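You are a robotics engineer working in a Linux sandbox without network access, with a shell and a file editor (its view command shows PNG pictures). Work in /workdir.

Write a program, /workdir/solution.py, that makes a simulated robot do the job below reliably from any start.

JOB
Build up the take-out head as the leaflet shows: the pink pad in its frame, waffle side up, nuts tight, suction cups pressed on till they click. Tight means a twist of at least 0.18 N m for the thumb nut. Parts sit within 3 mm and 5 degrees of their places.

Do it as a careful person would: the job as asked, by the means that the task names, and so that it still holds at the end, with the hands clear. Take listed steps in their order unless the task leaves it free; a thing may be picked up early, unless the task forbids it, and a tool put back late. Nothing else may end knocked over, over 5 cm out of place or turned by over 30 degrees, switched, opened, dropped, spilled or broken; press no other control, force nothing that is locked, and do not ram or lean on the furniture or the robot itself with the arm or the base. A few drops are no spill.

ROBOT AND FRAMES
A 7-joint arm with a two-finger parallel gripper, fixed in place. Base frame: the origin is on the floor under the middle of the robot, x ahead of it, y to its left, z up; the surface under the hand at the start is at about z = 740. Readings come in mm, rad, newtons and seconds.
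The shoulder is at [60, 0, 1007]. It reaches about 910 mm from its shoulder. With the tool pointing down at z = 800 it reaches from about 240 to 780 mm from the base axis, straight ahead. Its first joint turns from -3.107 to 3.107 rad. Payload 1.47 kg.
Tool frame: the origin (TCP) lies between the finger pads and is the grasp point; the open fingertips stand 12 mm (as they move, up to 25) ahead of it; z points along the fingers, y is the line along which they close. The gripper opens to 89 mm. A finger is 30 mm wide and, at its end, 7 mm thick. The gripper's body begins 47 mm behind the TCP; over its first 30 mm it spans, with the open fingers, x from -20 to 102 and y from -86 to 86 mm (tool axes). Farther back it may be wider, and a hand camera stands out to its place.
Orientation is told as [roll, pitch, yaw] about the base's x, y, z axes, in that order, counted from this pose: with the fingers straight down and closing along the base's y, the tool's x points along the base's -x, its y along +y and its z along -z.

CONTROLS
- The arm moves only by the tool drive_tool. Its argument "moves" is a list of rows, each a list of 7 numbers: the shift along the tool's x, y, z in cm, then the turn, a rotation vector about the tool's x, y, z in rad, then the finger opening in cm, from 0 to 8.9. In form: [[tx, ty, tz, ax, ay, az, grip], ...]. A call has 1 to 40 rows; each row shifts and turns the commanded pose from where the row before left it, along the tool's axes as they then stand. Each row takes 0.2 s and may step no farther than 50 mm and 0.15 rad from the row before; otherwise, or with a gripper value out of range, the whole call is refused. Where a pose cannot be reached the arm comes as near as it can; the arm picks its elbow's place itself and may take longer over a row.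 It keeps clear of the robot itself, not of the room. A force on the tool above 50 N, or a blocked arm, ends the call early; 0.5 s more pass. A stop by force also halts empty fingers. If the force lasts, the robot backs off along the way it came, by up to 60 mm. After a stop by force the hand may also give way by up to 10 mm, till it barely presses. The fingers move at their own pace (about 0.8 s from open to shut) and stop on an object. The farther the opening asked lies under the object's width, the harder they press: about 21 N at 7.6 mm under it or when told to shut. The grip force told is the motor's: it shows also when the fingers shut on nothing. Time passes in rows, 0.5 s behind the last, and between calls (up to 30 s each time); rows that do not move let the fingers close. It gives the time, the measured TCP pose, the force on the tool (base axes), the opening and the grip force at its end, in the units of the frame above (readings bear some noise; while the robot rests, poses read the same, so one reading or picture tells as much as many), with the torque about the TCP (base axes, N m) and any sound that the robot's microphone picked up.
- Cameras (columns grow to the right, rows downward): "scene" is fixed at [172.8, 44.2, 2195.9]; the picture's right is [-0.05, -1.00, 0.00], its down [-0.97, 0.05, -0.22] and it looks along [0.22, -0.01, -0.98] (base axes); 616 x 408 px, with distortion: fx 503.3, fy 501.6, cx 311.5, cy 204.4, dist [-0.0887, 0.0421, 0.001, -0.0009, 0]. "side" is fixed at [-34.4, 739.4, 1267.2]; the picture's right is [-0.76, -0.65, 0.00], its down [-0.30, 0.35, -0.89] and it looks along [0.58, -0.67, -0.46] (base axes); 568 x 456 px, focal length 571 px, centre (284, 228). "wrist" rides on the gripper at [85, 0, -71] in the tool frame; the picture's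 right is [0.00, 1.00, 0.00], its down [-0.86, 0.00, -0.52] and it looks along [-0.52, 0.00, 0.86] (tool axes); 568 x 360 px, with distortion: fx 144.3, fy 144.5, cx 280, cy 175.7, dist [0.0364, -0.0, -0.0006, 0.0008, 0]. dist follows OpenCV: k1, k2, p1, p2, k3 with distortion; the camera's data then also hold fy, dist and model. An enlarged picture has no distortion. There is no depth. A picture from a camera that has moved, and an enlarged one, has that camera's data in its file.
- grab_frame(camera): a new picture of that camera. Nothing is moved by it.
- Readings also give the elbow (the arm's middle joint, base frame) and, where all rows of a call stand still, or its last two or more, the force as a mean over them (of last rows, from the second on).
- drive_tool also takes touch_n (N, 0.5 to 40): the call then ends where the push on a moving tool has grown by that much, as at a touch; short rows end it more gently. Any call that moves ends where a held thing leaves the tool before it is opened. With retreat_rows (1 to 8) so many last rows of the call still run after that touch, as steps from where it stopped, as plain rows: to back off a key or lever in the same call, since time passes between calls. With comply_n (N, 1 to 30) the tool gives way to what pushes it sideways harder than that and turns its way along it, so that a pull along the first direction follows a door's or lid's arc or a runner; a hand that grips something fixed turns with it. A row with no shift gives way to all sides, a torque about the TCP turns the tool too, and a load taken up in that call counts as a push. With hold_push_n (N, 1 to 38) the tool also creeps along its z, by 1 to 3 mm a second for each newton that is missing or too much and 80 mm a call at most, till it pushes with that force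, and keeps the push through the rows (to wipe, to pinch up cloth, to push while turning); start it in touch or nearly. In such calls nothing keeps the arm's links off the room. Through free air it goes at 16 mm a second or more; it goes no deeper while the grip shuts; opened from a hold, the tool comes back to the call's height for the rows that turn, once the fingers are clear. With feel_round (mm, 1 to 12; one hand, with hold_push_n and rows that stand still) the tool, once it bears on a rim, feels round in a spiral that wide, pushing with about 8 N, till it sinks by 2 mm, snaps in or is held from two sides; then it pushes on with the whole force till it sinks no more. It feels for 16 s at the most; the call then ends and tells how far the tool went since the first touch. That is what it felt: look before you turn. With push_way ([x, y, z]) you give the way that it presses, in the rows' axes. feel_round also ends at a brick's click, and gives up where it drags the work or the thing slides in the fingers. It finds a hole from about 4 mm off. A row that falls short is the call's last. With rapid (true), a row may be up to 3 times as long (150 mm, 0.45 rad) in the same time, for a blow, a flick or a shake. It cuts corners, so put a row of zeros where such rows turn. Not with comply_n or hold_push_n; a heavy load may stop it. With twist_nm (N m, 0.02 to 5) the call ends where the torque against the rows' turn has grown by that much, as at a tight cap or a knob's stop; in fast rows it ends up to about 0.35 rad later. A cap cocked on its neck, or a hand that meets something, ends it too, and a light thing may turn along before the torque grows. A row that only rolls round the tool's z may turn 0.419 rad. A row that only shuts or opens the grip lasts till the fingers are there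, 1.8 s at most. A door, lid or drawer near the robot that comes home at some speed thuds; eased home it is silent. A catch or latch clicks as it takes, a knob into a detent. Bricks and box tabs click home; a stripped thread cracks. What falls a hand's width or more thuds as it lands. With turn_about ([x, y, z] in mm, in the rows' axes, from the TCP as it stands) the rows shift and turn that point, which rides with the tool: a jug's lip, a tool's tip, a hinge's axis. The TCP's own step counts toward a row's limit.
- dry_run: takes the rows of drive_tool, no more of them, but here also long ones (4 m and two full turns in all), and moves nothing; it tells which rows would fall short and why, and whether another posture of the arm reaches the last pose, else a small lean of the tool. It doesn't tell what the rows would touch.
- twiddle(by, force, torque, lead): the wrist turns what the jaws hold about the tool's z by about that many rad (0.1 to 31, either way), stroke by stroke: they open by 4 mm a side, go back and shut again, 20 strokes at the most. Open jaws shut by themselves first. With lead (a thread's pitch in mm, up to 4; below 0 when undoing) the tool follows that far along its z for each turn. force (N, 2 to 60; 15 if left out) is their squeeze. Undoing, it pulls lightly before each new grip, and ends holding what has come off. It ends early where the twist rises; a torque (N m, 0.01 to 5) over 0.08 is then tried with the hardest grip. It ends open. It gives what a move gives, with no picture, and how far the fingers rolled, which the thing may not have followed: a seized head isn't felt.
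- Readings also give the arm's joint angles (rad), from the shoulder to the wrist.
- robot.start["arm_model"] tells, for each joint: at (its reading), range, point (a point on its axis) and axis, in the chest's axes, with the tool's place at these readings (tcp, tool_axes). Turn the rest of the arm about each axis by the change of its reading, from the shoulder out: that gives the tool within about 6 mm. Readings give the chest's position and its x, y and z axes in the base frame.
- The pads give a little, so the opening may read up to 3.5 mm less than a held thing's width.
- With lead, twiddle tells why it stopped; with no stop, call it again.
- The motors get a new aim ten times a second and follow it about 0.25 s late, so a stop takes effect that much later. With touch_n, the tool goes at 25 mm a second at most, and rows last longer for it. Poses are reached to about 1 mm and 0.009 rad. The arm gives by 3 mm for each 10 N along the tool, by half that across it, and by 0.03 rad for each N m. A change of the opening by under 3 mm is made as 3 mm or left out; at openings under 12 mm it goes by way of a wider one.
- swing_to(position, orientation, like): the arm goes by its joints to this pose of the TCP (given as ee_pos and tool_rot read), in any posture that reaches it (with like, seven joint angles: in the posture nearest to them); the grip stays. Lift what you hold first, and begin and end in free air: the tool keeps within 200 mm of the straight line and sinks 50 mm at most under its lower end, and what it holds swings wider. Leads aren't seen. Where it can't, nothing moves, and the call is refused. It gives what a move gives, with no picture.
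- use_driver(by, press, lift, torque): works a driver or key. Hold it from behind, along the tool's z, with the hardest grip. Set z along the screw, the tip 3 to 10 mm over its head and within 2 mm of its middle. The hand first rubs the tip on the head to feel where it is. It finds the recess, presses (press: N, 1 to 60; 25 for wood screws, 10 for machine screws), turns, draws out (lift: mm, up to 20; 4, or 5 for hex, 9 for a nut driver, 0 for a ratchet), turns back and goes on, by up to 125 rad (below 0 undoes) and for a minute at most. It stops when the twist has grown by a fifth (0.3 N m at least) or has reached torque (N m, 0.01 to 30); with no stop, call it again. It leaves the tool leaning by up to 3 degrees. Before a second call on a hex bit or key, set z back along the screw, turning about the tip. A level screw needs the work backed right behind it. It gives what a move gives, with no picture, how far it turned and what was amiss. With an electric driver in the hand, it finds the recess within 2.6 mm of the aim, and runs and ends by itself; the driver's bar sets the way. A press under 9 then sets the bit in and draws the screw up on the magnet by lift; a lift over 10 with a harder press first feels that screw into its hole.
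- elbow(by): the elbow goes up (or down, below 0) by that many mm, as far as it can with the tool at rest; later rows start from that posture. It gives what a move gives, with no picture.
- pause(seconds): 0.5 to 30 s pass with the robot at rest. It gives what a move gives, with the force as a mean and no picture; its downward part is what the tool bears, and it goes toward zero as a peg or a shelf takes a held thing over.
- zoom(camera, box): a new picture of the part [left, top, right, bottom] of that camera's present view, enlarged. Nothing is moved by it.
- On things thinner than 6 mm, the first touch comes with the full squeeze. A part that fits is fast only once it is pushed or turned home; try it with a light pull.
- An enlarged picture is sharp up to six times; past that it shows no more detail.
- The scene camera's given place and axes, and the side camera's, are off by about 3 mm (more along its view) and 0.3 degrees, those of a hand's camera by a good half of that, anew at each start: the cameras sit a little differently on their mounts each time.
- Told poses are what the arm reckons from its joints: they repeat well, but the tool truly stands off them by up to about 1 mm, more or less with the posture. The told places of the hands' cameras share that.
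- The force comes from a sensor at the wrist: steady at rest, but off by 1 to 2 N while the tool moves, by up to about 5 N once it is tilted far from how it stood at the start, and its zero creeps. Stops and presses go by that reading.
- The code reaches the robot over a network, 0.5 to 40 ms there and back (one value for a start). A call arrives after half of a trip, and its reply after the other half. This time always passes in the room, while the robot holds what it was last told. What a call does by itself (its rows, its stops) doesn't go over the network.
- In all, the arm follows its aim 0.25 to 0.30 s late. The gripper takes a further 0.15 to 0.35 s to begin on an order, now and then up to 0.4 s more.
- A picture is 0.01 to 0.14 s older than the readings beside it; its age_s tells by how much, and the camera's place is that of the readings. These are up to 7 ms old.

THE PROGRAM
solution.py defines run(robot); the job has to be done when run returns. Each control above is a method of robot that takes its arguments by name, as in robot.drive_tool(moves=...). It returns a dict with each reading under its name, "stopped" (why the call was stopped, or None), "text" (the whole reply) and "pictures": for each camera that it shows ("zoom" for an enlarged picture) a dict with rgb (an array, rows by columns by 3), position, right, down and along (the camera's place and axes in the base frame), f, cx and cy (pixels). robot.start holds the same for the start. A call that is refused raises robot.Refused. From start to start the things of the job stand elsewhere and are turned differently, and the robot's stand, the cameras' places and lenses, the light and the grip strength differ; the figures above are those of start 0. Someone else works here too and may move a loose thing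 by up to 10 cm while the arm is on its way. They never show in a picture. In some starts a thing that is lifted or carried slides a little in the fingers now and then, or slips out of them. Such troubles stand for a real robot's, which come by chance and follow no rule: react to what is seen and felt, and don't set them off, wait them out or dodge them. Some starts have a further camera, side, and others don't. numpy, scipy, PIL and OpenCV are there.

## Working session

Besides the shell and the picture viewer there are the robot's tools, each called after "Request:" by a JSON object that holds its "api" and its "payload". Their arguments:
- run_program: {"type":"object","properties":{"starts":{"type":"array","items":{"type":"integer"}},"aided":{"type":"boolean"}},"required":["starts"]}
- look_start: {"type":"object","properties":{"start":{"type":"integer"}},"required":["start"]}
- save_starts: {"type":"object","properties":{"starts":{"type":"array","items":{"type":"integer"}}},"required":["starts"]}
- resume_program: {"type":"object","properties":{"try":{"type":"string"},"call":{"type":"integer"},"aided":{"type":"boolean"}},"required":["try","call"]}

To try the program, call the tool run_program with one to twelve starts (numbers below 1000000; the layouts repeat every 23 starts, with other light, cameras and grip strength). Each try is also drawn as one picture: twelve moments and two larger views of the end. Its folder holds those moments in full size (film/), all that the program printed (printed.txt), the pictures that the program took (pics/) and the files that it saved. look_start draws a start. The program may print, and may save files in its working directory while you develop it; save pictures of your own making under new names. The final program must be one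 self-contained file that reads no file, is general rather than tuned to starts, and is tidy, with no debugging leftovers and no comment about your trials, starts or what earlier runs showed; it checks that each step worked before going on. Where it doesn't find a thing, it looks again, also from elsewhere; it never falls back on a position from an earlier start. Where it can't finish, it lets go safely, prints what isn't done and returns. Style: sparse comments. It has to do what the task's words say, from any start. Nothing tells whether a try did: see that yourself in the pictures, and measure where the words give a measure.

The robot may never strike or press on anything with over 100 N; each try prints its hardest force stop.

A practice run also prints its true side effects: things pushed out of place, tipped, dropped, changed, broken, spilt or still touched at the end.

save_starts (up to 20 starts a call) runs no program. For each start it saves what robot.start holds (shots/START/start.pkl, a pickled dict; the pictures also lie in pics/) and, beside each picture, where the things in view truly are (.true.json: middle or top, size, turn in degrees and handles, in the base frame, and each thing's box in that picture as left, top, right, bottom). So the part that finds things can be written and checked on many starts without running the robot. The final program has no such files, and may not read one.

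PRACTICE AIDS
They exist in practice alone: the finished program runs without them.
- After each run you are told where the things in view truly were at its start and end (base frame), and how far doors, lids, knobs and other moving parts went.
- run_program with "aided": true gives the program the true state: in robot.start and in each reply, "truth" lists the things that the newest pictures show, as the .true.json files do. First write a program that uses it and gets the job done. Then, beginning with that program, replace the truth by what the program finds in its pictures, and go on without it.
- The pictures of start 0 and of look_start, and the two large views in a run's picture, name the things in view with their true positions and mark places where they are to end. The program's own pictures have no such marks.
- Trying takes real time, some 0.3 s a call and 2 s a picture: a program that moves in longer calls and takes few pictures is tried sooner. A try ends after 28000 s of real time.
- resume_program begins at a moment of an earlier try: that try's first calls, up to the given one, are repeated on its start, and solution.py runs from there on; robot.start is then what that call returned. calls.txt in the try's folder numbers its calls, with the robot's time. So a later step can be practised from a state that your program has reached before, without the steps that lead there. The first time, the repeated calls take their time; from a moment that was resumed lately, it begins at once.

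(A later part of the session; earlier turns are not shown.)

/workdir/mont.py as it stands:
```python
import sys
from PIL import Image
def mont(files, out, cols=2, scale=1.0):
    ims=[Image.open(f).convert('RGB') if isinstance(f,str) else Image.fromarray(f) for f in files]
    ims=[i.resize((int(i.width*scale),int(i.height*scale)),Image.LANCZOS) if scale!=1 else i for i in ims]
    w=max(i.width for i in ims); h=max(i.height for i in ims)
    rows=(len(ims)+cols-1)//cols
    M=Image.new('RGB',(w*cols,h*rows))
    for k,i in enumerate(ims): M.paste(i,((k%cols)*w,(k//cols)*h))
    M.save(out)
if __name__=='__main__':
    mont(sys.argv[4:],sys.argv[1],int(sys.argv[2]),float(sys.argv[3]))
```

```bash
cd /workdir && cat src/g_bench.py src/h_hand.py
```

```text
# ---------------------------------------------------------------- what stands where, and how to get at it

SPARE = 9.0        # the fingers open this much wider than a part
HOVER = 48.0       # the hand stands this far back to look
TILTS = (0, 0.17, -0.17, 0.35, -0.35, 0.52, 0.7, 0.85)


def hold_of(kind, tilt=0.0, offset=0.0):
    """The tool's pose in the axes of a part that it holds."""
    turn, dip = tool_turn(0, tilt), abs(math.sin(tilt))
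    tip = (offset, 0, kind.grip[0]) + turn[:, 2] * (kind.grip[1] + 6 * dip)
    back = max(0, 2 + 15.5 * dip - tip[2]) / math.cos(tilt)
    return pose(tip - turn[:, 2] * (fingertip(kind.width) + back), turn)


def holds_of(kind):
    """The ways to hold a part, the plainest first."""
    offsets = (0, 6, 10) if kind.round or kind is PAD else (0, 15, 30, 42)
    ways = {(tilt, side * offset) for tilt in TILTS[:-1] for offset in offsets for side in (-1, 1)}
    ways = sorted(ways, key=lambda way: (abs(way[0] - 0.01) + 0.3 * (way[1] / offsets[-1]) ** 2, way))
    return [hold_of(kind, *way) for way in ways]


def poke(place, yaw, tilt):
    """The tool's pose with the lowest corner, or the middle, of the shut fingertips at this place."""
    turn = tool_turn(yaw, tilt)
    return pose(place - turn @ (-15 * np.sign(tilt), 0, fingertip(0)), turn)


def backed(tool, distance=HOVER):
    """The pose from which the hand comes in to this one."""
    return shifted(tool, (UP - tool[:3, 2]) * distance / 2)


class Bench:
    def __init__(self, arm):
        self.arm, self.head, self.leaflet = arm, None, None
        self.loose, self.built = [], []

    def standing(self):
        """The solids of the leaflet, the head and what is built on it."""
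        solids = [solid for thing in self.built for solid in thing.solids()]
        for shape, at in ((HEAD, self.head), (LEAFLET, self.leaflet)):
            solids += [] if at is None else shape.placed(at)
        return solids

    def solids(self, but=None):
        return self.standing() + [solid for thing in self.loose if thing is not but for solid in thing.solids()]

    def update(self, plan):
        """Takes over the loose things that a plan shows, and keeps those that lie outside it."""
        old, standing, self.loose = self.loose, self.standing(), []
        for kind in KINDS:
            wanted = kind.count - sum(thing.kind is kind for thing in self.built)
            found = [(match, thing) for match, thing in plan.things(kind, standing) if match > 0.5] if wanted else []
            found += [(0.6 if plan.depth[plan.cell(thing.middle())] < 15 else 0.3, thing) for thing in old if thing.kind is kind]
            for match, thing in sorted(found, key=lambda pair: -pair[0]):
                core = apply(thing.at, np.linspace(-0.3, 0.3, 7)[:, None] * (kind.length, 0, 0) + 6 * UP)
                if wanted and match > 0.4 and clearance(core, self.solids()) > 2:
                    self.loose.append(thing)
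                    wanted -= 1

    def room(self, tool, gap, solids):
        """How far the hand stays from everything on its way in to this pose; below 0 where it can't go."""
        points = hand_points(round(gap))
        if apply(tool, points)[:, 2].min() < TABLE + 1 or not self.arm.reaches(tool, backed(tool), shifted(tool, 40 * UP)):
            return -1
        ways = [backed(tool, back) for back in (0, 7, 15, 30, HOVER)] + [shifted(backed(tool), 40 * UP)]
        return clearance(np.vstack([apply(way, points) for way in ways]), solids)

    def best(self, tools, gap, but=None, watch=None):
        """The tool pose with most room, a free view of the watched points and least turning; or None."""
        solids, now, best, lowest = self.solids(but), self.arm.split(self.arm.aim)[1], None, np.inf

        def turning(tool):
            yaw = self.arm.split(tool)[1]
            return 0.6 * abs(yaw - now) + 3 * max(0, abs(yaw - PI) - 1.9)

        for tool in sorted(tools, key=turning):
            room = self.room(tool, gap, solids) if turning(tool) < lowest else -1
            if room > 1.2:
                cost = turning(tool) + max(0, 9 - room)
                if watch is not None:
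                    cost += 12 * hidden(watch, apply(backed(tool), (85, 0, -71)), solids).mean()
                if cost < lowest:
                    best, lowest = tool, cost
        return best

    def grasp(self, thing, at, hold, turns=None):
        """The best tool pose for this hold on the thing when it stands at this pose."""
        kind = thing.kind
        tools = [levelled(at) @ flat(yaw=turn) @ hold for turn in (kind.turns if turns is None else turns)]
        return self.best(tools, kind.width + SPARE, thing, apply(at, kind.corners * (0.7, 0.7, 0.8) + 3 * UP))

    def slides(self, thing, tool, gap, lengths):
        """The level shifts along which the hand can draw the thing, each with the room that it then has."""
        solids, points = self.solids(thing), apply(thing.at, thing.kind.shape.points[::3])
        both = np.vstack([points, apply(tool, hand_points(round(gap)))])
        start = clearance(both, solids)
        for angle in np.arange(16) * PI / 8:
            for length in range(6, max(lengths) + 1, 6):
                shift = heading(angle) * length
                if clearance(both + shift, solids) < min(start - 0.3 + 0.03 * length, 6):
                    break
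                if length in lengths and self.arm.reaches(shifted(tool, shift), shifted(tool, shift + 40 * UP)):
                    yield shift, self.headroom(thing, shift)

    def headroom(self, thing, shift=(0, 0, 0)):
        """How far the thing stays from the others when it is lifted."""
        points = apply(thing.at, thing.kind.shape.points[::2]) + shift
        return clearance(np.vstack([points + UP * up for up in (0, 8, 16, 24)]), self.solids(thing))

    def handles(self, thing):
        """Tool poses for dragging a long part: in a slab's recess, or on a fitting of an arm."""
        for tilt in (tilt for tilt in TILTS if tilt >= 0):
            tools = []
            for yaw in self.arm.bearing(thing.middle()) + PI + np.arange(-8, 9) * 0.3:
                if thing.kind is ARM:
                    turn, height = tool_turn(yaw, tilt), 17 + 11 * math.tan(min(tilt, 0.7))
                    tools += [pose(apply(thing.at, (x, 0, height)) - turn[:, 2] * fingertip(14), turn)
                              for x in (-FITTING, FITTING)]
                else:
                    floor, lead = POCKET if thing.kind is PLATE else 2, heading(yaw) * max(0, 15 - 19 * tilt) * (tilt > 0)
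                    tools += [poke(apply(thing.at, (x, 0, floor)) + lead, yaw, tilt) for x in ((0, -12, 12) if tilt > 0.6 else (0,))]
            yield tools

    def free_spot(self, thing, near):
        """A place in easy reach, away from everything else."""
        solids, places = self.solids(thing), [np.array([x, y, TABLE]) for x in range(340, 581, 30) for y in range(-240, 421, 30)]
        wanted = thing.kind.length / 2 + 70

        def cost(place):
            room = clearance(place + np.outer((5, 25), UP), solids)
            return 8 * max(0, wanted - room) + 8 * max(0, self.arm.distance(place) - 600) + norm(place[:2] - near[:2])

        return min(places, key=cost)


# ---------------------------------------------------------------- looking for, taking and putting things

TRAVEL = 885.0


class Hand:
    def __init__(self, robot):
        self.arm = Arm(robot)
        self.eyes, self.bench = Eyes(robot, self.arm), Bench(self.arm)
        self.thing, self.held, self.seen, self.zero = None, None, None, np.zeros(3)

    def go(self, *goals, **options):
        self.expect(self.arm.move(*goals, **options))

    def expect(self, stop=None):
        """Raises Trouble if the held thing is gone or the arm was stopped."""
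        if self.thing and (self.arm.gap < self.thing.kind.width / 2 or stop and self.let_slip()):
            thing, self.thing = self.thing, None
            thing.at = flat(*self.arm.at[:2, 3], TABLE)
            self.bench.loose.append(thing)
            raise Trouble(f"the {thing.kind.name} slipped out of the fingers")
        if stop:
            raise Trouble(f"the arm was stopped: {stop}")

    def let_slip(self):
        self.arm.drive([], still=5)
        return self.arm.gap < self.thing.kind.width / 2

    def drawn_in(self, tool, radius):
        place = tool[:3, 3]
        return shifted(tool, -heading(self.arm.bearing(place)) * max(0, self.arm.distance(place) - radius))

    def over(self, tool):
        """The pose at travel height over this one, drawn in as far as the reach asks."""
        high = shifted(tool, UP * max(0, TRAVEL - tool[2, 3]))
        options = (self.drawn_in(high, self.arm.distance(high[:3, 3]) - inward) for inward in range(0, 80, 5))
        return next((option for option in options if self.arm.reaches(option)), high)

    def travel(self, goal):
        first, last = self.over(self.arm.aim), self.over(goal)
        leaflet = [] if self.bench.leaflet is None else LEAFLET.placed(self.bench.leaflet)
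        points = hand_points(round(max(self.arm.gap, self.arm.opening)))
        for radius in (1e4, 600, 480):
            goals = [first, self.drawn_in(first, radius), self.drawn_in(last, radius), last]
            goals = [goal for goal, before in zip(goals, [self.arm.aim] + goals) if not np.allclose(goal, before)]
            if all(self.arm.reaches(tool) and clearance(apply(tool, points), leaflet) > 12
                   for tool in self.arm.route(goals)[1::2]):
                break
        self.go(*goals, step=32 if self.thing else 45)
        self.arm.raise_elbow()
        self.go(goal, step=25, still=2)
        self.zero = self.arm.force

    def park(self, side=-1):
        place = self.arm.shoulder + 330 * heading(0.95 * side)
        self.travel(pose((*place[:2], 1020), tool_turn(0.95 * side + PI)))

    # looking

    def scene_views(self):
        self.park()
        return [self.eyes.look([(x + i, y + j, TABLE) for i in (-115, 115) for j in (-210, 210)], 45, "scene")
                for x in (355, 585, 815) for y in (-340, 80, 500)]

    def overlook(self, place, half=130.0, distance=170.0):
        """A view of the hand camera of the table round this place, or None."""
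        place = np.array([*place[:2], TABLE])
        for tilt in (0, 0.3, 0.6, 0.85):
            turns = [tool_turn(yaw, tilt) for yaw in np.arange(12) * PI / 6]
            tools = [pose(place - turn @ (40, 0, distance + 60 * tilt), turn) for turn in turns]
            tool = self.bench.best(tools, 30, watch=place + np.array([(0, 0, 5)]))
            if tool is not None:
                self.arm.opening = 30
                self.travel(tool)
                return self.eyes.look(place, half)
        return None

    def sweep(self):
        """Views of the hand camera all over the table."""
        for radius, count, way in ((400, 5, 1), (600, 7, -1), (780, 7, 1)):
            for bearing in np.linspace(-0.85, 0.95, count)[::way]:
                place = self.arm.shoulder + radius * heading(bearing)
                view = self.overlook(place, 150, 210)
                if view:
                    yield place, view

    def take_in(self, views, low=(200, -600), high=(1000, 760)):
        self.bench.update(Plan(views, low, high, 14, self.bench.standing()))

    def search(self, kind, near):
        """Looks for things of this kind: near a place, with the scene camera, and all over the table."""
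        def found():
            return sum(thing.kind is kind for thing in self.bench.loose + self.bench.built) >= kind.count

        view = None if near is None else self.overlook(near)
        if view:
            self.take_in([view], near[:2] - 170, near[:2] + 170)
        if not found():
            self.take_in(self.scene_views())
        if not any(thing.kind is kind for thing in self.bench.loose):
            for place, view in self.sweep():
                self.take_in([view], place[:2] - 190, place[:2] + 190)
                if found():
                    break

    def examine(self, thing, at, spans, sigmas, margin=12.0):
        """The thing's pose near this one, as the hand camera sees it now, and how well it matches.

        Spans and sigmas count away from the camera, across its view and upward.
        """
        view = self.eyes.look(apply(at, thing.kind.corners), margin)
        scale, axes = np.r_[np.ones(5), not thing.kind.round], rot(UP * (yaw_of(view.at) - PI / 2))
        at, match, share = fit(view, thing.kind.shape, at, spans * scale, sigmas * scale, self.bench.solids(thing), axes)
        return at, match * min(1, 3 * share)

    def sight(self, thing, tool, opening):
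        """Goes to look at a loose thing; tells whether it stands where it was thought to."""
        self.arm.opening = opening
        self.travel(backed(tool))
        at, match = self.examine(thing, thing.at, (9, 9, 0, 0, 0, 0.1), (8, 8, 0.3, 0, 0, 0.1), 18)
        if match < 0.55:
            self.bench.loose.remove(thing)
            self.search(thing.kind, thing.middle())
            raise Trouble(f"the {thing.kind.name} wasn't where it had been")
        moved, thing.at = np.abs(apply(at, thing.kind.corners) - apply(thing.at, thing.kind.corners)).max(), at
        return moved < 6

    def in_hand(self, guess, spans, sigmas):
        """Where the held thing seems to be in the tool's axes, and how well it matches there."""
        kind, at = self.thing.kind, self.arm.at @ guess
        view, shape = self.eyes.look(apply(at, kind.corners)), SQUASHED_CUP if kind is CUP else kind.shape
        at, match, _ = fit(view, shape, at, spans, sigmas, axes=at[:3, :3])
        return inverse(self.arm.at) @ at, match

    def follow_slide(self):
        """Takes note of how far the held thing has slid in the fingers."""
        before, first_match = self.seen
        now, match = self.in_hand(before, (0, 0.6, 9, 0, 0, 0), (0.15, 0.6, 6, 0, 0.004, 0))
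        if match < 0.7 * first_match:
            raise Trouble(f"the {self.thing.kind.name} turned in the fingers")
        slide = (inverse(before) @ now)[2, 3]
        if abs(slide) > 1:
            self.held, self.seen = self.held @ flat(z=slide), (now, first_match)

    # taking

    def approach(self, thing, choose, opening):
        """Looks at the thing from the pose that choose gives and goes down to it; gives that pose, or None."""
        for _ in range(3):
            tool = choose()
            if tool is None:
                return None
            if self.sight(thing, tool, opening):
                final = choose()
                if final is not None and np.abs(final - tool)[:3, :3].max() < 0.3 and norm((final - tool)[:3, 3]) < 12:
                    self.go(backed(final, 32), step=20)
                    return final
        raise Trouble(f"the {thing.kind.name} doesn't stay put")

    def pick(self, thing, goal=None):
        """Takes and lifts the thing, in a hold that also suits its goal; tells whether there was one."""
        kind, bench = thing.kind, self.bench

        def choose():
            for hold in holds_of(kind):
                tool = bench.grasp(thing, thing.at, hold)
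                if tool is not None and (goal is None or bench.grasp(thing, goal, hold) is not None):
                    return tool
            return None

        tool = self.approach(thing, choose, kind.width + SPARE)
        if tool is None:
            return False
        way_out = np.zeros(3)
        if thing.at[2, 3] < TABLE + 5 and bench.headroom(thing) < 2:
            slides = bench.slides(thing, tool, kind.width, (12, 24, 42))
            way_out = min(slides, key=lambda slide: norm(slide[0]) - 8 * min(slide[1], 6), default=[way_out])[0]
        self.go(tool, step=5, touch_n=5)
        self.arm.grip(0)
        if not kind.width - 8 < self.arm.gap < kind.width + 2.5:
            raise Trouble(f"the fingers missed the {kind.name}")
        squaring = wrap(yaw_of(self.arm.at[:, [1, 0]]) - yaw_of(thing.at) - PI / 2, PI)
        held = inverse(self.arm.at) @ thing.at @ flat(yaw=squaring)
        held[1, 3] = 0
        bench.loose.remove(thing)
        self.thing, self.held = thing, held
        self.seen = self.in_hand(held, (3, 0.8, 0, 0, 0, 0), (3, 0.6, 0, 0, 0, 0))
        if way_out.any():
            self.go(shifted(tool, 0.5 * UP), shifted(tool, way_out + 0.5 * UP), step=6)
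        self.go(shifted(tool, way_out + 40 * UP), step=15)
        return True

    def drag(self, thing):
        """Draws a long part along the table to where it can be taken."""
        arm, bench, gap = self.arm, self.bench, 24 if thing.kind is ARM else 0

        def choose():
            tools = (bench.best(tools, gap, thing) for tools in bench.handles(thing))
            return next((tool for tool in tools if tool is not None), None)

        def cost(slide):
            shift, room = slide
            return max(0, arm.distance(thing.middle() + shift) - 660) + 3 * max(0, 35 - room) + 0.15 * norm(shift)

        tool = None if thing.kind.round or thing.kind is PAD else self.approach(thing, choose, gap)
        if tool is None:
            raise Trouble(f"the hand can't get at the {thing.kind.name}")
        slides = list(bench.slides(thing, tool, gap, range(30, 241, 30)))
        if not slides:
            raise Trouble(f"the {thing.kind.name} is hemmed in")
        shift = min(slides, key=cost)[0]
        if thing.kind is PLATE:
            self.go(backed(tool, 6), step=5, touch_n=5)
            self.lower(tool[2, 3] - 1, 2.0)
        else:
            self.go(tool, step=5, touch_n=5)
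            arm.grip(0)
        stop = arm.shift(shift * (1 + (thing.kind is not ARM) * 12 / norm(shift)), step=5, touch_n=14)
        thing.at = shifted(thing.at, shift * ((arm.at - tool)[:3, 3] @ shift / (shift @ shift) if stop else 1))
        arm.move(shifted(arm.at, -2 * shift / norm(shift) * (thing.kind is not ARM)))
        arm.grip(gap)
        self.go(backed(arm.aim), step=15)
        bench.loose.remove(thing)
        self.search(thing.kind, thing.middle())

    def fetch(self, thing):
        """Brings a thing out into the open."""
        if self.pick(thing):
            self.set_down()
        else:
            self.drag(thing)

    # putting

    def lower(self, height, force, least=-2.5):
        """Sinks toward this height of the TCP, giving way sideways, till the hand bears that force.

        Gives how far over the height it stays.
        """
        arm = self.arm
        for _ in range(30):
            load, left = arm.force - self.zero, arm.at[2, 3] - height
            if load[2] > force or left < least + 0.7:
                break
            if load[2] < 1.2 and left > 2:
                arm.shift(UP * (height + least - arm.aim[2, 3]), step=3, touch_n=3.5)
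                self.expect(arm.drive([], still=2))
            else:
                self.expect(arm.shift(np.r_[0.25 * load[:2], -1.5], still=2))
        return arm.at[2, 3] - height

    def let_go(self):
        """Eases off, opens the fingers and stands back; gives the thing."""
        thing, arm = self.thing, self.arm
        arm.move(arm.at)
        self.thing, thing.at = None, levelled(arm.at @ self.held)
        self.bench.loose.append(thing)
        arm.grip(thing.kind.width + SPARE)
        self.go(backed(arm.aim), step=15, still=2)
        return thing

    def set_down(self):
        """Puts the held thing on a free part of the table."""
        thing = self.thing
        spot = flat(*self.bench.free_spot(thing, self.arm.at[:3, 3]))
        tool = self.bench.grasp(thing, spot, self.hold(), np.arange(12) * PI / 6)
        if tool is None:
            raise Trouble(f"there is no room to put the {thing.kind.name} down")
        self.travel(shifted(tool, 35 * UP))
        self.lower(tool[2, 3], 2.5)
        self.let_go().at[2, 3] = TABLE

    def hold(self):
        return inverse(self.held)

    def insert(self, goal, entry, depth, force):
        """Brings the held thing to its goal, which it enters from entry mm over it, till at most depth are left."""
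        kind, tool = self.thing.kind, self.bench.grasp(self.thing, goal, self.hold())
        if tool is None:
            raise Trouble(f"the hand can't get at the place of the {kind.name}")
        self.travel(shifted(tool, UP * max(entry + 20, 40)))
        before = self.held
        self.follow_slide()
        tool = tool @ before @ inverse(self.held)
        self.go(shifted(tool, UP * (entry + 4)), step=8, touch_n=5)
        offsets = [(0, 0, 0)] + [radius * heading(k * 2 * PI / n) for radius, n in ((1.3, 4), (2.6, 6)) for k in range(n)]
        for offset in offsets:
            self.go(shifted(tool, offset + UP * (self.arm.at[2, 3] - tool[2, 3])), still=2)
            left = self.lower(tool[2, 3], force)
            while left > depth and self.rub(tool):
                left = self.lower(tool[2, 3], force)
            if left <= depth:
                return
            self.go(shifted(self.arm.at, 4 * UP))
        self.go(shifted(self.arm.aim, UP * (entry + 10 - left)), step=6)
        raise Trouble(f"the {kind.name} doesn't go into its place")

    def rub(self, tool):
        """Circles with a light push where the held thing has caught; tells whether it sank."""
        caught = self.arm.at[2, 3]
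        middle = shifted(tool, UP * (caught - tool[2, 3] - 2))
        for radius in (1.6, 2.8):
            circle = [shifted(middle, radius * heading(k * PI / 4)) for k in range(9)]
            self.expect(self.arm.drive(circle + [middle], still=1))
            if self.arm.at[2, 3] < caught - 0.9:
                return True
        return False
```

```bash
cd /workdir && cat src/i_job.py dbg.py dev.py; diff <(cat src/[a-y]_*.py dbg.py exp_drop.py) solution.py && echo same
```

```text
# ---------------------------------------------------------------- the job

class Job(Hand):
    def find_head(self, views):
        """Finds the leaflet and the head in these views; tells whether the head was there."""
        bench, low, high = self.bench, (300, -450), (900, 650)
        plan = Plan(views, low, high, DECK, bench.standing())
        fits = [fit(plan.view_of(at[:3, 3]), HEAD, at, (8, 8, 0, 0, 0, 0.05), (8, 8, 0.3, 0, 0, 0.05))
                for at in plan.outlines(HEAD, DECK, 5, True)]
        fits = [(match, at) for at, match, share in fits if match > 0.58 and share > 0.5]
        bench.head = max(fits, key=lambda pair: pair[0])[1] if fits else None
        return bool(fits)

    def find_leaflet(self, view):
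        guesses = [flat(840, 150, TABLE, turn - PI / 2) for turn in (-0.25, 0, 0.25)]
        fits = [fit(view, LEAFLET, at, (130, 420, 0, 0, 0, 0.15), (100, 100, 0.5, 0, 0, 0.2)) for at in guesses]
        at, match, share = max(fits, key=lambda result: result[1])
        self.bench.leaflet = at if match > 0.55 and share > 0.3 else None
        return self.bench.leaflet is not None

    def survey(self):
        arm, bench, eyes = self.arm, self.bench, self.eyes
        views = self.scene_views()
        if not self.find_leaflet(eyes.look([(x, y, TABLE + z) for x, z in ((650, 0), (1100, 270)) for y in (-400, 700)], 0, "scene")):
            self.travel(pose((480, 150, 1040), tool_turn(PI + 0.3, 0.9)))
            self.find_leaflet(eyes.look([(850, y, TABLE + z) for z in (0, 270) for y in (-400, 700)]))
        if not self.find_head(views) and not any(self.find_head([view]) for _, view in self.sweep()):
            raise Trouble("the head wasn't found")
        rough, shots = bench.head, []
        arm.opening = 60
        corners = apply(rough, [(x, y, z) for x in (-128, 128) for y in (-40, 40) for z in (10, 60)])
        for yaw, height, along in ((0.8, 125, 60), (2.35, 125, -60), (3.9, 125, 60), (5.5, 125, -60), (4.7, 200, 110), (1.6, 200, -110)):
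            place = apply(rough, (along, 0, height))
            self.travel(self.over(pose(place, tool_turn(arm.bearing(place) + yaw))))
            shots.append(eyes.look(corners, 8))
        bench.head = eyes.calibrate(shots, rough)
        error = np.r_[(bench.head - rough)[:2, 3], 0]
        eyes.scene = shifted(eyes.scene, error)
        for view in views:
            view.at = eyes.scene
        if bench.leaflet is not None:
            bench.leaflet = shifted(bench.leaflet, error)
        self.take_in(views)

    def take(self, kind, goal):
        """Takes a thing of this kind in a hold that suits its goal."""
        for _ in range(5):
            if not any(thing.kind is kind for thing in self.bench.loose):
                self.search(kind, None)
            things = [thing for thing in self.bench.loose if thing.kind is kind]
            if not things:
                raise Trouble(f"no {kind.name} was found")
            thing = min(things, key=lambda thing: norm(thing.middle() - goal[:3, 3]) + 500 * thing.failures)
            thing.failures += 1
            if self.pick(thing, goal):
                thing.failures -= 1
                return
            self.fetch(thing)
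        raise Trouble(f"no {kind.name} could be taken")

    def confirm(self, thing, goal, spans=(2, 2, 0, 0, 0, 0.02)):
        """Checks that the thing sits at its goal."""
        guess = goal @ flat(yaw=PI * round(yaw_of(inverse(goal) @ thing.at) / PI))
        at, match = self.examine(thing, guess, spans, (1.5, 1.5, 0.5, 0.02, 0.02, 0.02))
        off = inverse(guess) @ at
        if match < 0.5 or norm(off[:3, 3]) > 2 or norm(rotvec(off[:3, :3])) > 0.04:
            raise Trouble(f"the {thing.kind.name} doesn't sit in its place")
        thing.at = levelled(at)

    def already_at(self, kind, goal):
        """The thing that an earlier attempt left over this goal, if any."""
        return next((thing for thing in self.bench.loose if thing.kind is kind
                     and norm((thing.at - goal)[:2, 3]) < 4 and thing.at[2, 3] > goal[2, 3] - 4), None)

    def lay(self, kind, goal, entry):
        self.take(kind, goal)
        self.insert(goal, entry, 1.6, 6.0)
        thing = self.let_go()
        self.confirm(thing, goal)
        return thing

    def nut_height(self, nut, seat):
        """How far over its seat the nut stands on the stud."""
        at, match = self.examine(nut, shifted(seat, 7 * UP), (0, 1.5, 9, 0, 0, 0), (0.2, 1, 9, 0, 0, 0))
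        if match < 0.5:
            raise Trouble("the nut isn't on its stud")
        nut.at = at
        return at[2, 3] - seat[2, 3]

    def arc(self, nut, seat):
        """The poses of the longest clockwise stroke round the seated nut."""
        solids, bearing = self.bench.solids(nut), self.arm.bearing(seat[:3, 3])
        for tilt in (0, 0.17, 0.35, 0.52):
            runs, step = [[]], 0.13 if tilt else 0.4
            for yaw in np.arange(PI + 2.2, PI - 2.21, -step):
                tool = flat(*seat[:3, 3], bearing + yaw) @ hold_of(NUT, tilt)
                if self.arm.reaches(tool, shifted(tool, 15 * UP)) and clearance(apply(tool, hand_points(35)), solids) > 1:
                    runs[-1].append(tool)
                else:
                    runs.append([])
            run = max(runs, key=len)
            if len(run) * step > 1.1:
                return run, step
        raise Trouble("the hand can't turn the nut")

    def screw(self, seat, entry):
        arm = self.arm
        nut = self.already_at(NUT, seat)
        if nut is None:
            self.take(NUT, seat)
            self.insert(seat, entry, entry - 2.5, 3.0)
            nut = self.let_go()
        arc, step = self.arc(nut, seat)
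        arm.opening = NUT.width + SPARE
        self.travel(shifted(arc[len(arc) // 2], 35 * UP))
        height = self.nut_height(nut, seat)
        self.go(shifted(arc[0], 35 * UP))
        self.go(shifted(arc[0], height * UP), step=5, touch_n=5)
        feed = PITCH * step * (len(arc) - 1) / (2 * PI)
        for stroke in range(math.ceil(2.5 * entry / feed)):
            arm.grip(0)
            push = 3.0 if height > 5 else 0.5
            stop = arm.drive([shifted(tool, (height - push) * UP) for tool in arc], twist_nm=0.13)
            arm.grip(NUT.width + SPARE)
            done = int(np.argmax([np.trace(tool[:3, :3].T @ arm.at[:3, :3]) for tool in arc]))
            self.expect(arm.drive([shifted(tool, height * UP) for tool in arc[done::-1]], still=1))
            height = self.nut_height(nut, seat) if stop or stroke % 3 == 2 else max(0, height - feed)
            if height < 1.3 and (stop or stroke % 3 == 2 and height < 0.5) and self.tighten(seat, arc[0]):
                self.go(backed(arm.aim), step=15)
                return nut
        raise Trouble("the nut doesn't get tight")

    def tighten(self, seat, tool):
        """Turns the seated nut on till the fingers slip round it; tells whether the twist was enough."""
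        arm, twists = self.arm, []
        self.go(tool)
        zero = arm.twist
        arm.grip(0)
        for angle in np.arange(6) * 0.15:
            self.expect(arm.drive([seat @ flat(yaw=-angle - 0.05 * k) @ inverse(seat) @ tool for k in (1, 2, 3)]))
            twists.append(arm.twist - zero)
        arm.grip(NUT.width + SPARE)
        self.go(tool)
        return max(twists) >= TIGHT

    def plug(self, seat):
        arm = self.arm
        self.take(CUP, seat)
        heard = len(arm.sounds)
        self.insert(seat, NIPPLE - SHOULDER, 4.0, 12.0)
        cup = self.let_go()
        self.confirm(cup, seat)
        for force in (16, 24):
            if any("snap" in sound or "click" in sound for sound in arm.sounds[heard:]):
                return cup
            top = seat[:3, 3] + UP * CUP.height
            tools = (self.bench.best([poke(top, yaw, tilt) for yaw in CUP.turns], 0, cup) for tilt in TILTS)
            tool = next(tool for tool in tools if tool is not None)
            arm.opening = 0
            self.travel(shifted(tool, 15 * UP))
            self.lower(tool[2, 3], force, -6)
            self.go(backed(tool), step=15)
        return cup

    def clear_arms_way(self):
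        """Moves loose things away from where the arms are to go."""
        ways = [solid for side in (-1, 1) for solid in Shape().block(20, 120, 0, 60, side * OUTER).placed(self.bench.head)]
        for _ in range(8):
            near = [thing for thing in self.bench.loose if clearance(apply(thing.at, thing.kind.shape.points), ways) < 22]
            if near:
                self.fetch(near[0])

    def steps(self):
        bench = self.bench
        yield "find the head", self.survey
        head = bench.head
        yield "backing plate", lambda: self.lay(PLATE, head @ flat(z=DECK), INNER_TIP - DECK)
        yield "pad", lambda: self.lay(PAD, flat(*bench.built[0].at[:2, 3], head[2, 3] + DECK + POCKET, yaw_of(head)), 5)
        top = DECK + PLATE.height
        yield "pad frame", lambda: self.lay(FRAME, head @ flat(z=top), INNER_TIP - top)
        top += FRAME.height
        for side in (-1, 1):
            yield "nut on the frame", lambda: self.screw(head @ flat(side * INNER, 0, top), INNER_TIP - top)
        yield "room for the arms", self.clear_arms_way
        for side in (-1, 1):
            yield "cup arm", lambda: self.lay(ARM, head @ flat(side * OUTER, 0, GROOVE, PI / 2), OUTER_TIP - GROOVE)
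        for side in (-1, 1):
            yield "nut on an arm", lambda: self.screw(head @ flat(side * OUTER, 0, GROOVE + 14), OUTER_TIP - GROOVE - 14)
        for bar, x in itertools.product([thing for thing in bench.built if thing.kind is ARM], (-FITTING, FITTING)):
            yield "suction cup", lambda: self.plug(flat(*apply(bar.at, (x, 0, 0))[:2], head[2, 3] + GROOVE + SHOULDER))

    def recover(self):
        """Gets the hand empty and clear of everything."""
        arm = self.arm
        if self.thing:
            arm.shift(UP * max(0, TRAVEL - 20 - arm.aim[2, 3]), step=8)
            self.set_down()
        else:
            arm.grip(max(arm.opening, arm.gap + 6))
            arm.move(backed(arm.aim, 30), step=8)

    def work(self, name, step):
        for _ in range(8):
            try:
                if self.troubled:
                    self.recover()
                self.troubled = False
                thing = step()
            except Trouble as trouble:
                print(f"{name}: {trouble}")
                self.troubled = True
            else:
                if thing:
                    self.bench.loose.remove(thing)
                    self.bench.built.append(thing)
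                return True
        return False


def run(robot):
    job = Job(robot)
    job.troubled = False
    for name, step in job.steps():
        if not job.work(name, step):
            print(f"Not done: {name}, and the steps after it.")
            job.recover()
            break
    else:
        print("The take-out head is built.")
    job.park()


import pickle as _pk, time as _tm
_LOG = open('log.txt', 'w', buffering=1)
_VIEWS = []
def _f(x):
    if isinstance(x, np.ndarray):
        if x.shape == (4, 4): return '[%.1f %.1f %.1f y%.3f l%.3f]' % (*x[:3, 3], yaw_of(x), min(lean_of(x), PI - lean_of(x)))
        return np.round(x, 2).tolist()
    if isinstance(x, (float, np.floating)): return round(float(x), 2)
    if isinstance(x, Thing): return '<%s %s>' % (x.kind.name, _f(x.at))
    if isinstance(x, Kind): return x.name
    if isinstance(x, tuple): return '(' + ' '.join(str(_f(y)) for y in x) + ')'
    if callable(x) or isinstance(x, (list, View, Plan)): return '.'
    return x
def dlog(*a):
    print(*[_f(x) for x in a], file=_LOG)
class Spy:
    def __init__(s, robot):
        s._r = robot; s.start = robot.start; s.Refused = robot.Refused; s.n = 0; s.p = 0
    def __getattr__(s, name):
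        f = getattr(s._r, name)
        def call(**k):
            r = f(**k); s.n += 1
            if name in ('zoom', 'grab_frame'):
                dlog('  #%d' % s.n, name, k.get('camera'), 'pic', s.p); s.p += 1
            elif name != 'dry_run':
                opt = ' '.join('%s=%s' % (a, b) for a, b in k.items() if a not in ('moves', 'position', 'orientation', 'like'))
                stop = (r['stopped'] or '')
                stop = 'TOUCH' if "row's line" in stop else 'TWIST' if 'torque grew' in stop else stop[:150]
                dlog('  #%d' % s.n, name[:2], len(k.get('moves', [])), opt, 't%.0f' % r['time'], *r['ee_pos'], '|', *r['tool_rot'], 'F', *r['contact_force'], 'Mz', r['moment'][2], 'g', r['finger_gap'], r['gripper_force'], 'q3', r['joint angles'][2], stop, ('HEARD ' + str(r['heard'])) if 'heard' in r else '')
            return r
        return call
def _wrap(cls, name, pre=False):
    f = getattr(cls, name)
    def g(self, *a, **k):
        if pre: dlog(name.upper(), *a)
        try: r = f(self, *a, **k)
        except Trouble as e:
            if name in ('take', 'lay', 'screw', 'plug', 'survey', 'recover', 'clear_arms_way'): dlog('TROUBLE in', name, str(e))
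            raise
        if not pre: dlog(name.upper(), *[x for x in a[:2] if not isinstance(x, tuple)], '->', r)
        if name == 'calibrate': dlog('MOUNT', self.mount[:3, 3], rotvec(self.mount[:3, :3]) * 100)
        if name == 'take_in': dlog('LOOSE', *['%s(%.0f,%.0f,%.0f)' % (t.kind.name.split()[-1], *t.at[:3, 3]) for t in self.bench.loose])
        return r
    setattr(cls, name, g)
for _n in ('examine', 'in_hand', 'rub', 'tighten', 'lower', 'nut_height', 'find_head', 'find_leaflet', 'take_in', 'approach'):
    if hasattr(Job, _n): _wrap(Job, _n)
for _n in ('take', 'lay', 'screw', 'plug', 'survey', 'recover', 'pick', 'drag', 'fetch', 'set_down', 'insert', 'search', 'clear_arms_way', 'confirm', 'turn_over'):
    if hasattr(Job, _n): _wrap(Job, _n, True)
_wrap(Eyes, 'calibrate')
_zoom = Eyes.zoom
def _z(self, camera, low, high):
    v = _zoom(self, camera, low, high)
    _VIEWS.append(dict(at=v.at, arm=self.arm.at, gap=self.arm.gap, camera=camera)); _pk.dump(_VIEWS, open('views.pkl', 'wb'))
    return v
Eyes.zoom = _z
_run = run
def run(robot):
    _run(Spy(robot))
import pickle, glob
from mont import mont
for f in sorted(glob.glob('/workdir/src/[a-y]_*.py')): exec(open(f).read())
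def overlay(view, items, gamma=.55, scale=2, crop=False):
    img=((view.rgb/255.)**gamma*255).astype(np.uint8); img=cv2.resize(img,None,fx=scale,fy=scale,interpolation=cv2.INTER_CUBIC); allp=[]
    for shape,at,covers in items:
        t=Trace(view,shape,inverse(view.at)@at,covers,3); o,w=t.peaks()
        for p,oo,ww in zip(t.pixels,o,w):
            q=((p+.5)*scale-.5)*8
            cv2.circle(img,(int(q[0]),int(q[1])),8,(0,255,0) if ww>.5 and abs(oo)<1.3 else (255,0,0),-1,cv2.LINE_AA,3); allp.append(q/8)
    if crop and allp:
        a=np.array(allp); lo=np.maximum(a.min(0)-25,0).astype(int); hi=(a.max(0)+25).astype(int); img=img[lo[1]:hi[1],lo[0]:hi[0]]
    return np.ascontiguousarray(img)
import json
from PIL import Image
def pics(run):
    return sorted(glob.glob(f'{run}/pics/*_zoom.png'),key=lambda f:int(f.split('/')[-1].split('_')[0]))
def loadpic(f):
    d=json.load(open(f[:-4]+'.json')); d['rgb']=np.array(Image.open(f).convert('RGB')); return d
def gam(rgb,g=.6): return ((rgb/255.)**g*255).astype(np.uint8)
def loadview(run,n,mount=None):
    d=pickle.load(open(f'{run}/views.pkl','rb'))[n]; p=loadpic(pics(run)[n])
    v=View(p,d['at'] if mount is None else d['arm']@mount,hand_shape(d['gap']).placed(d['arm']) if d['camera']=='wrist' else ()); v.arm=d['arm']; v.gap=d['gap']; return v
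M0=pose((84.22,-1.13,-70.31),Rotation.from_matrix([[.0021,-.8551,-.5184],[1,.0033,-.0014],[.0029,-.5184,.8551]]).as_matrix())
def show(run,ns,cols=3,size=(426,270),out='/workdir/tmp/a.png'):
    ims=[cv2.resize(gam(loadview(run,n).rgb) if not isinstance(n,np.ndarray) else n,size,interpolation=cv2.INTER_AREA) for n in ns]
    for i,n in zip(ims,ns):
        if not isinstance(n,np.ndarray): cv2.putText(i,str(n),(4,16),0,.55,(255,255,0),1,cv2.LINE_AA)
    mont(ims,out,cols)
same
```

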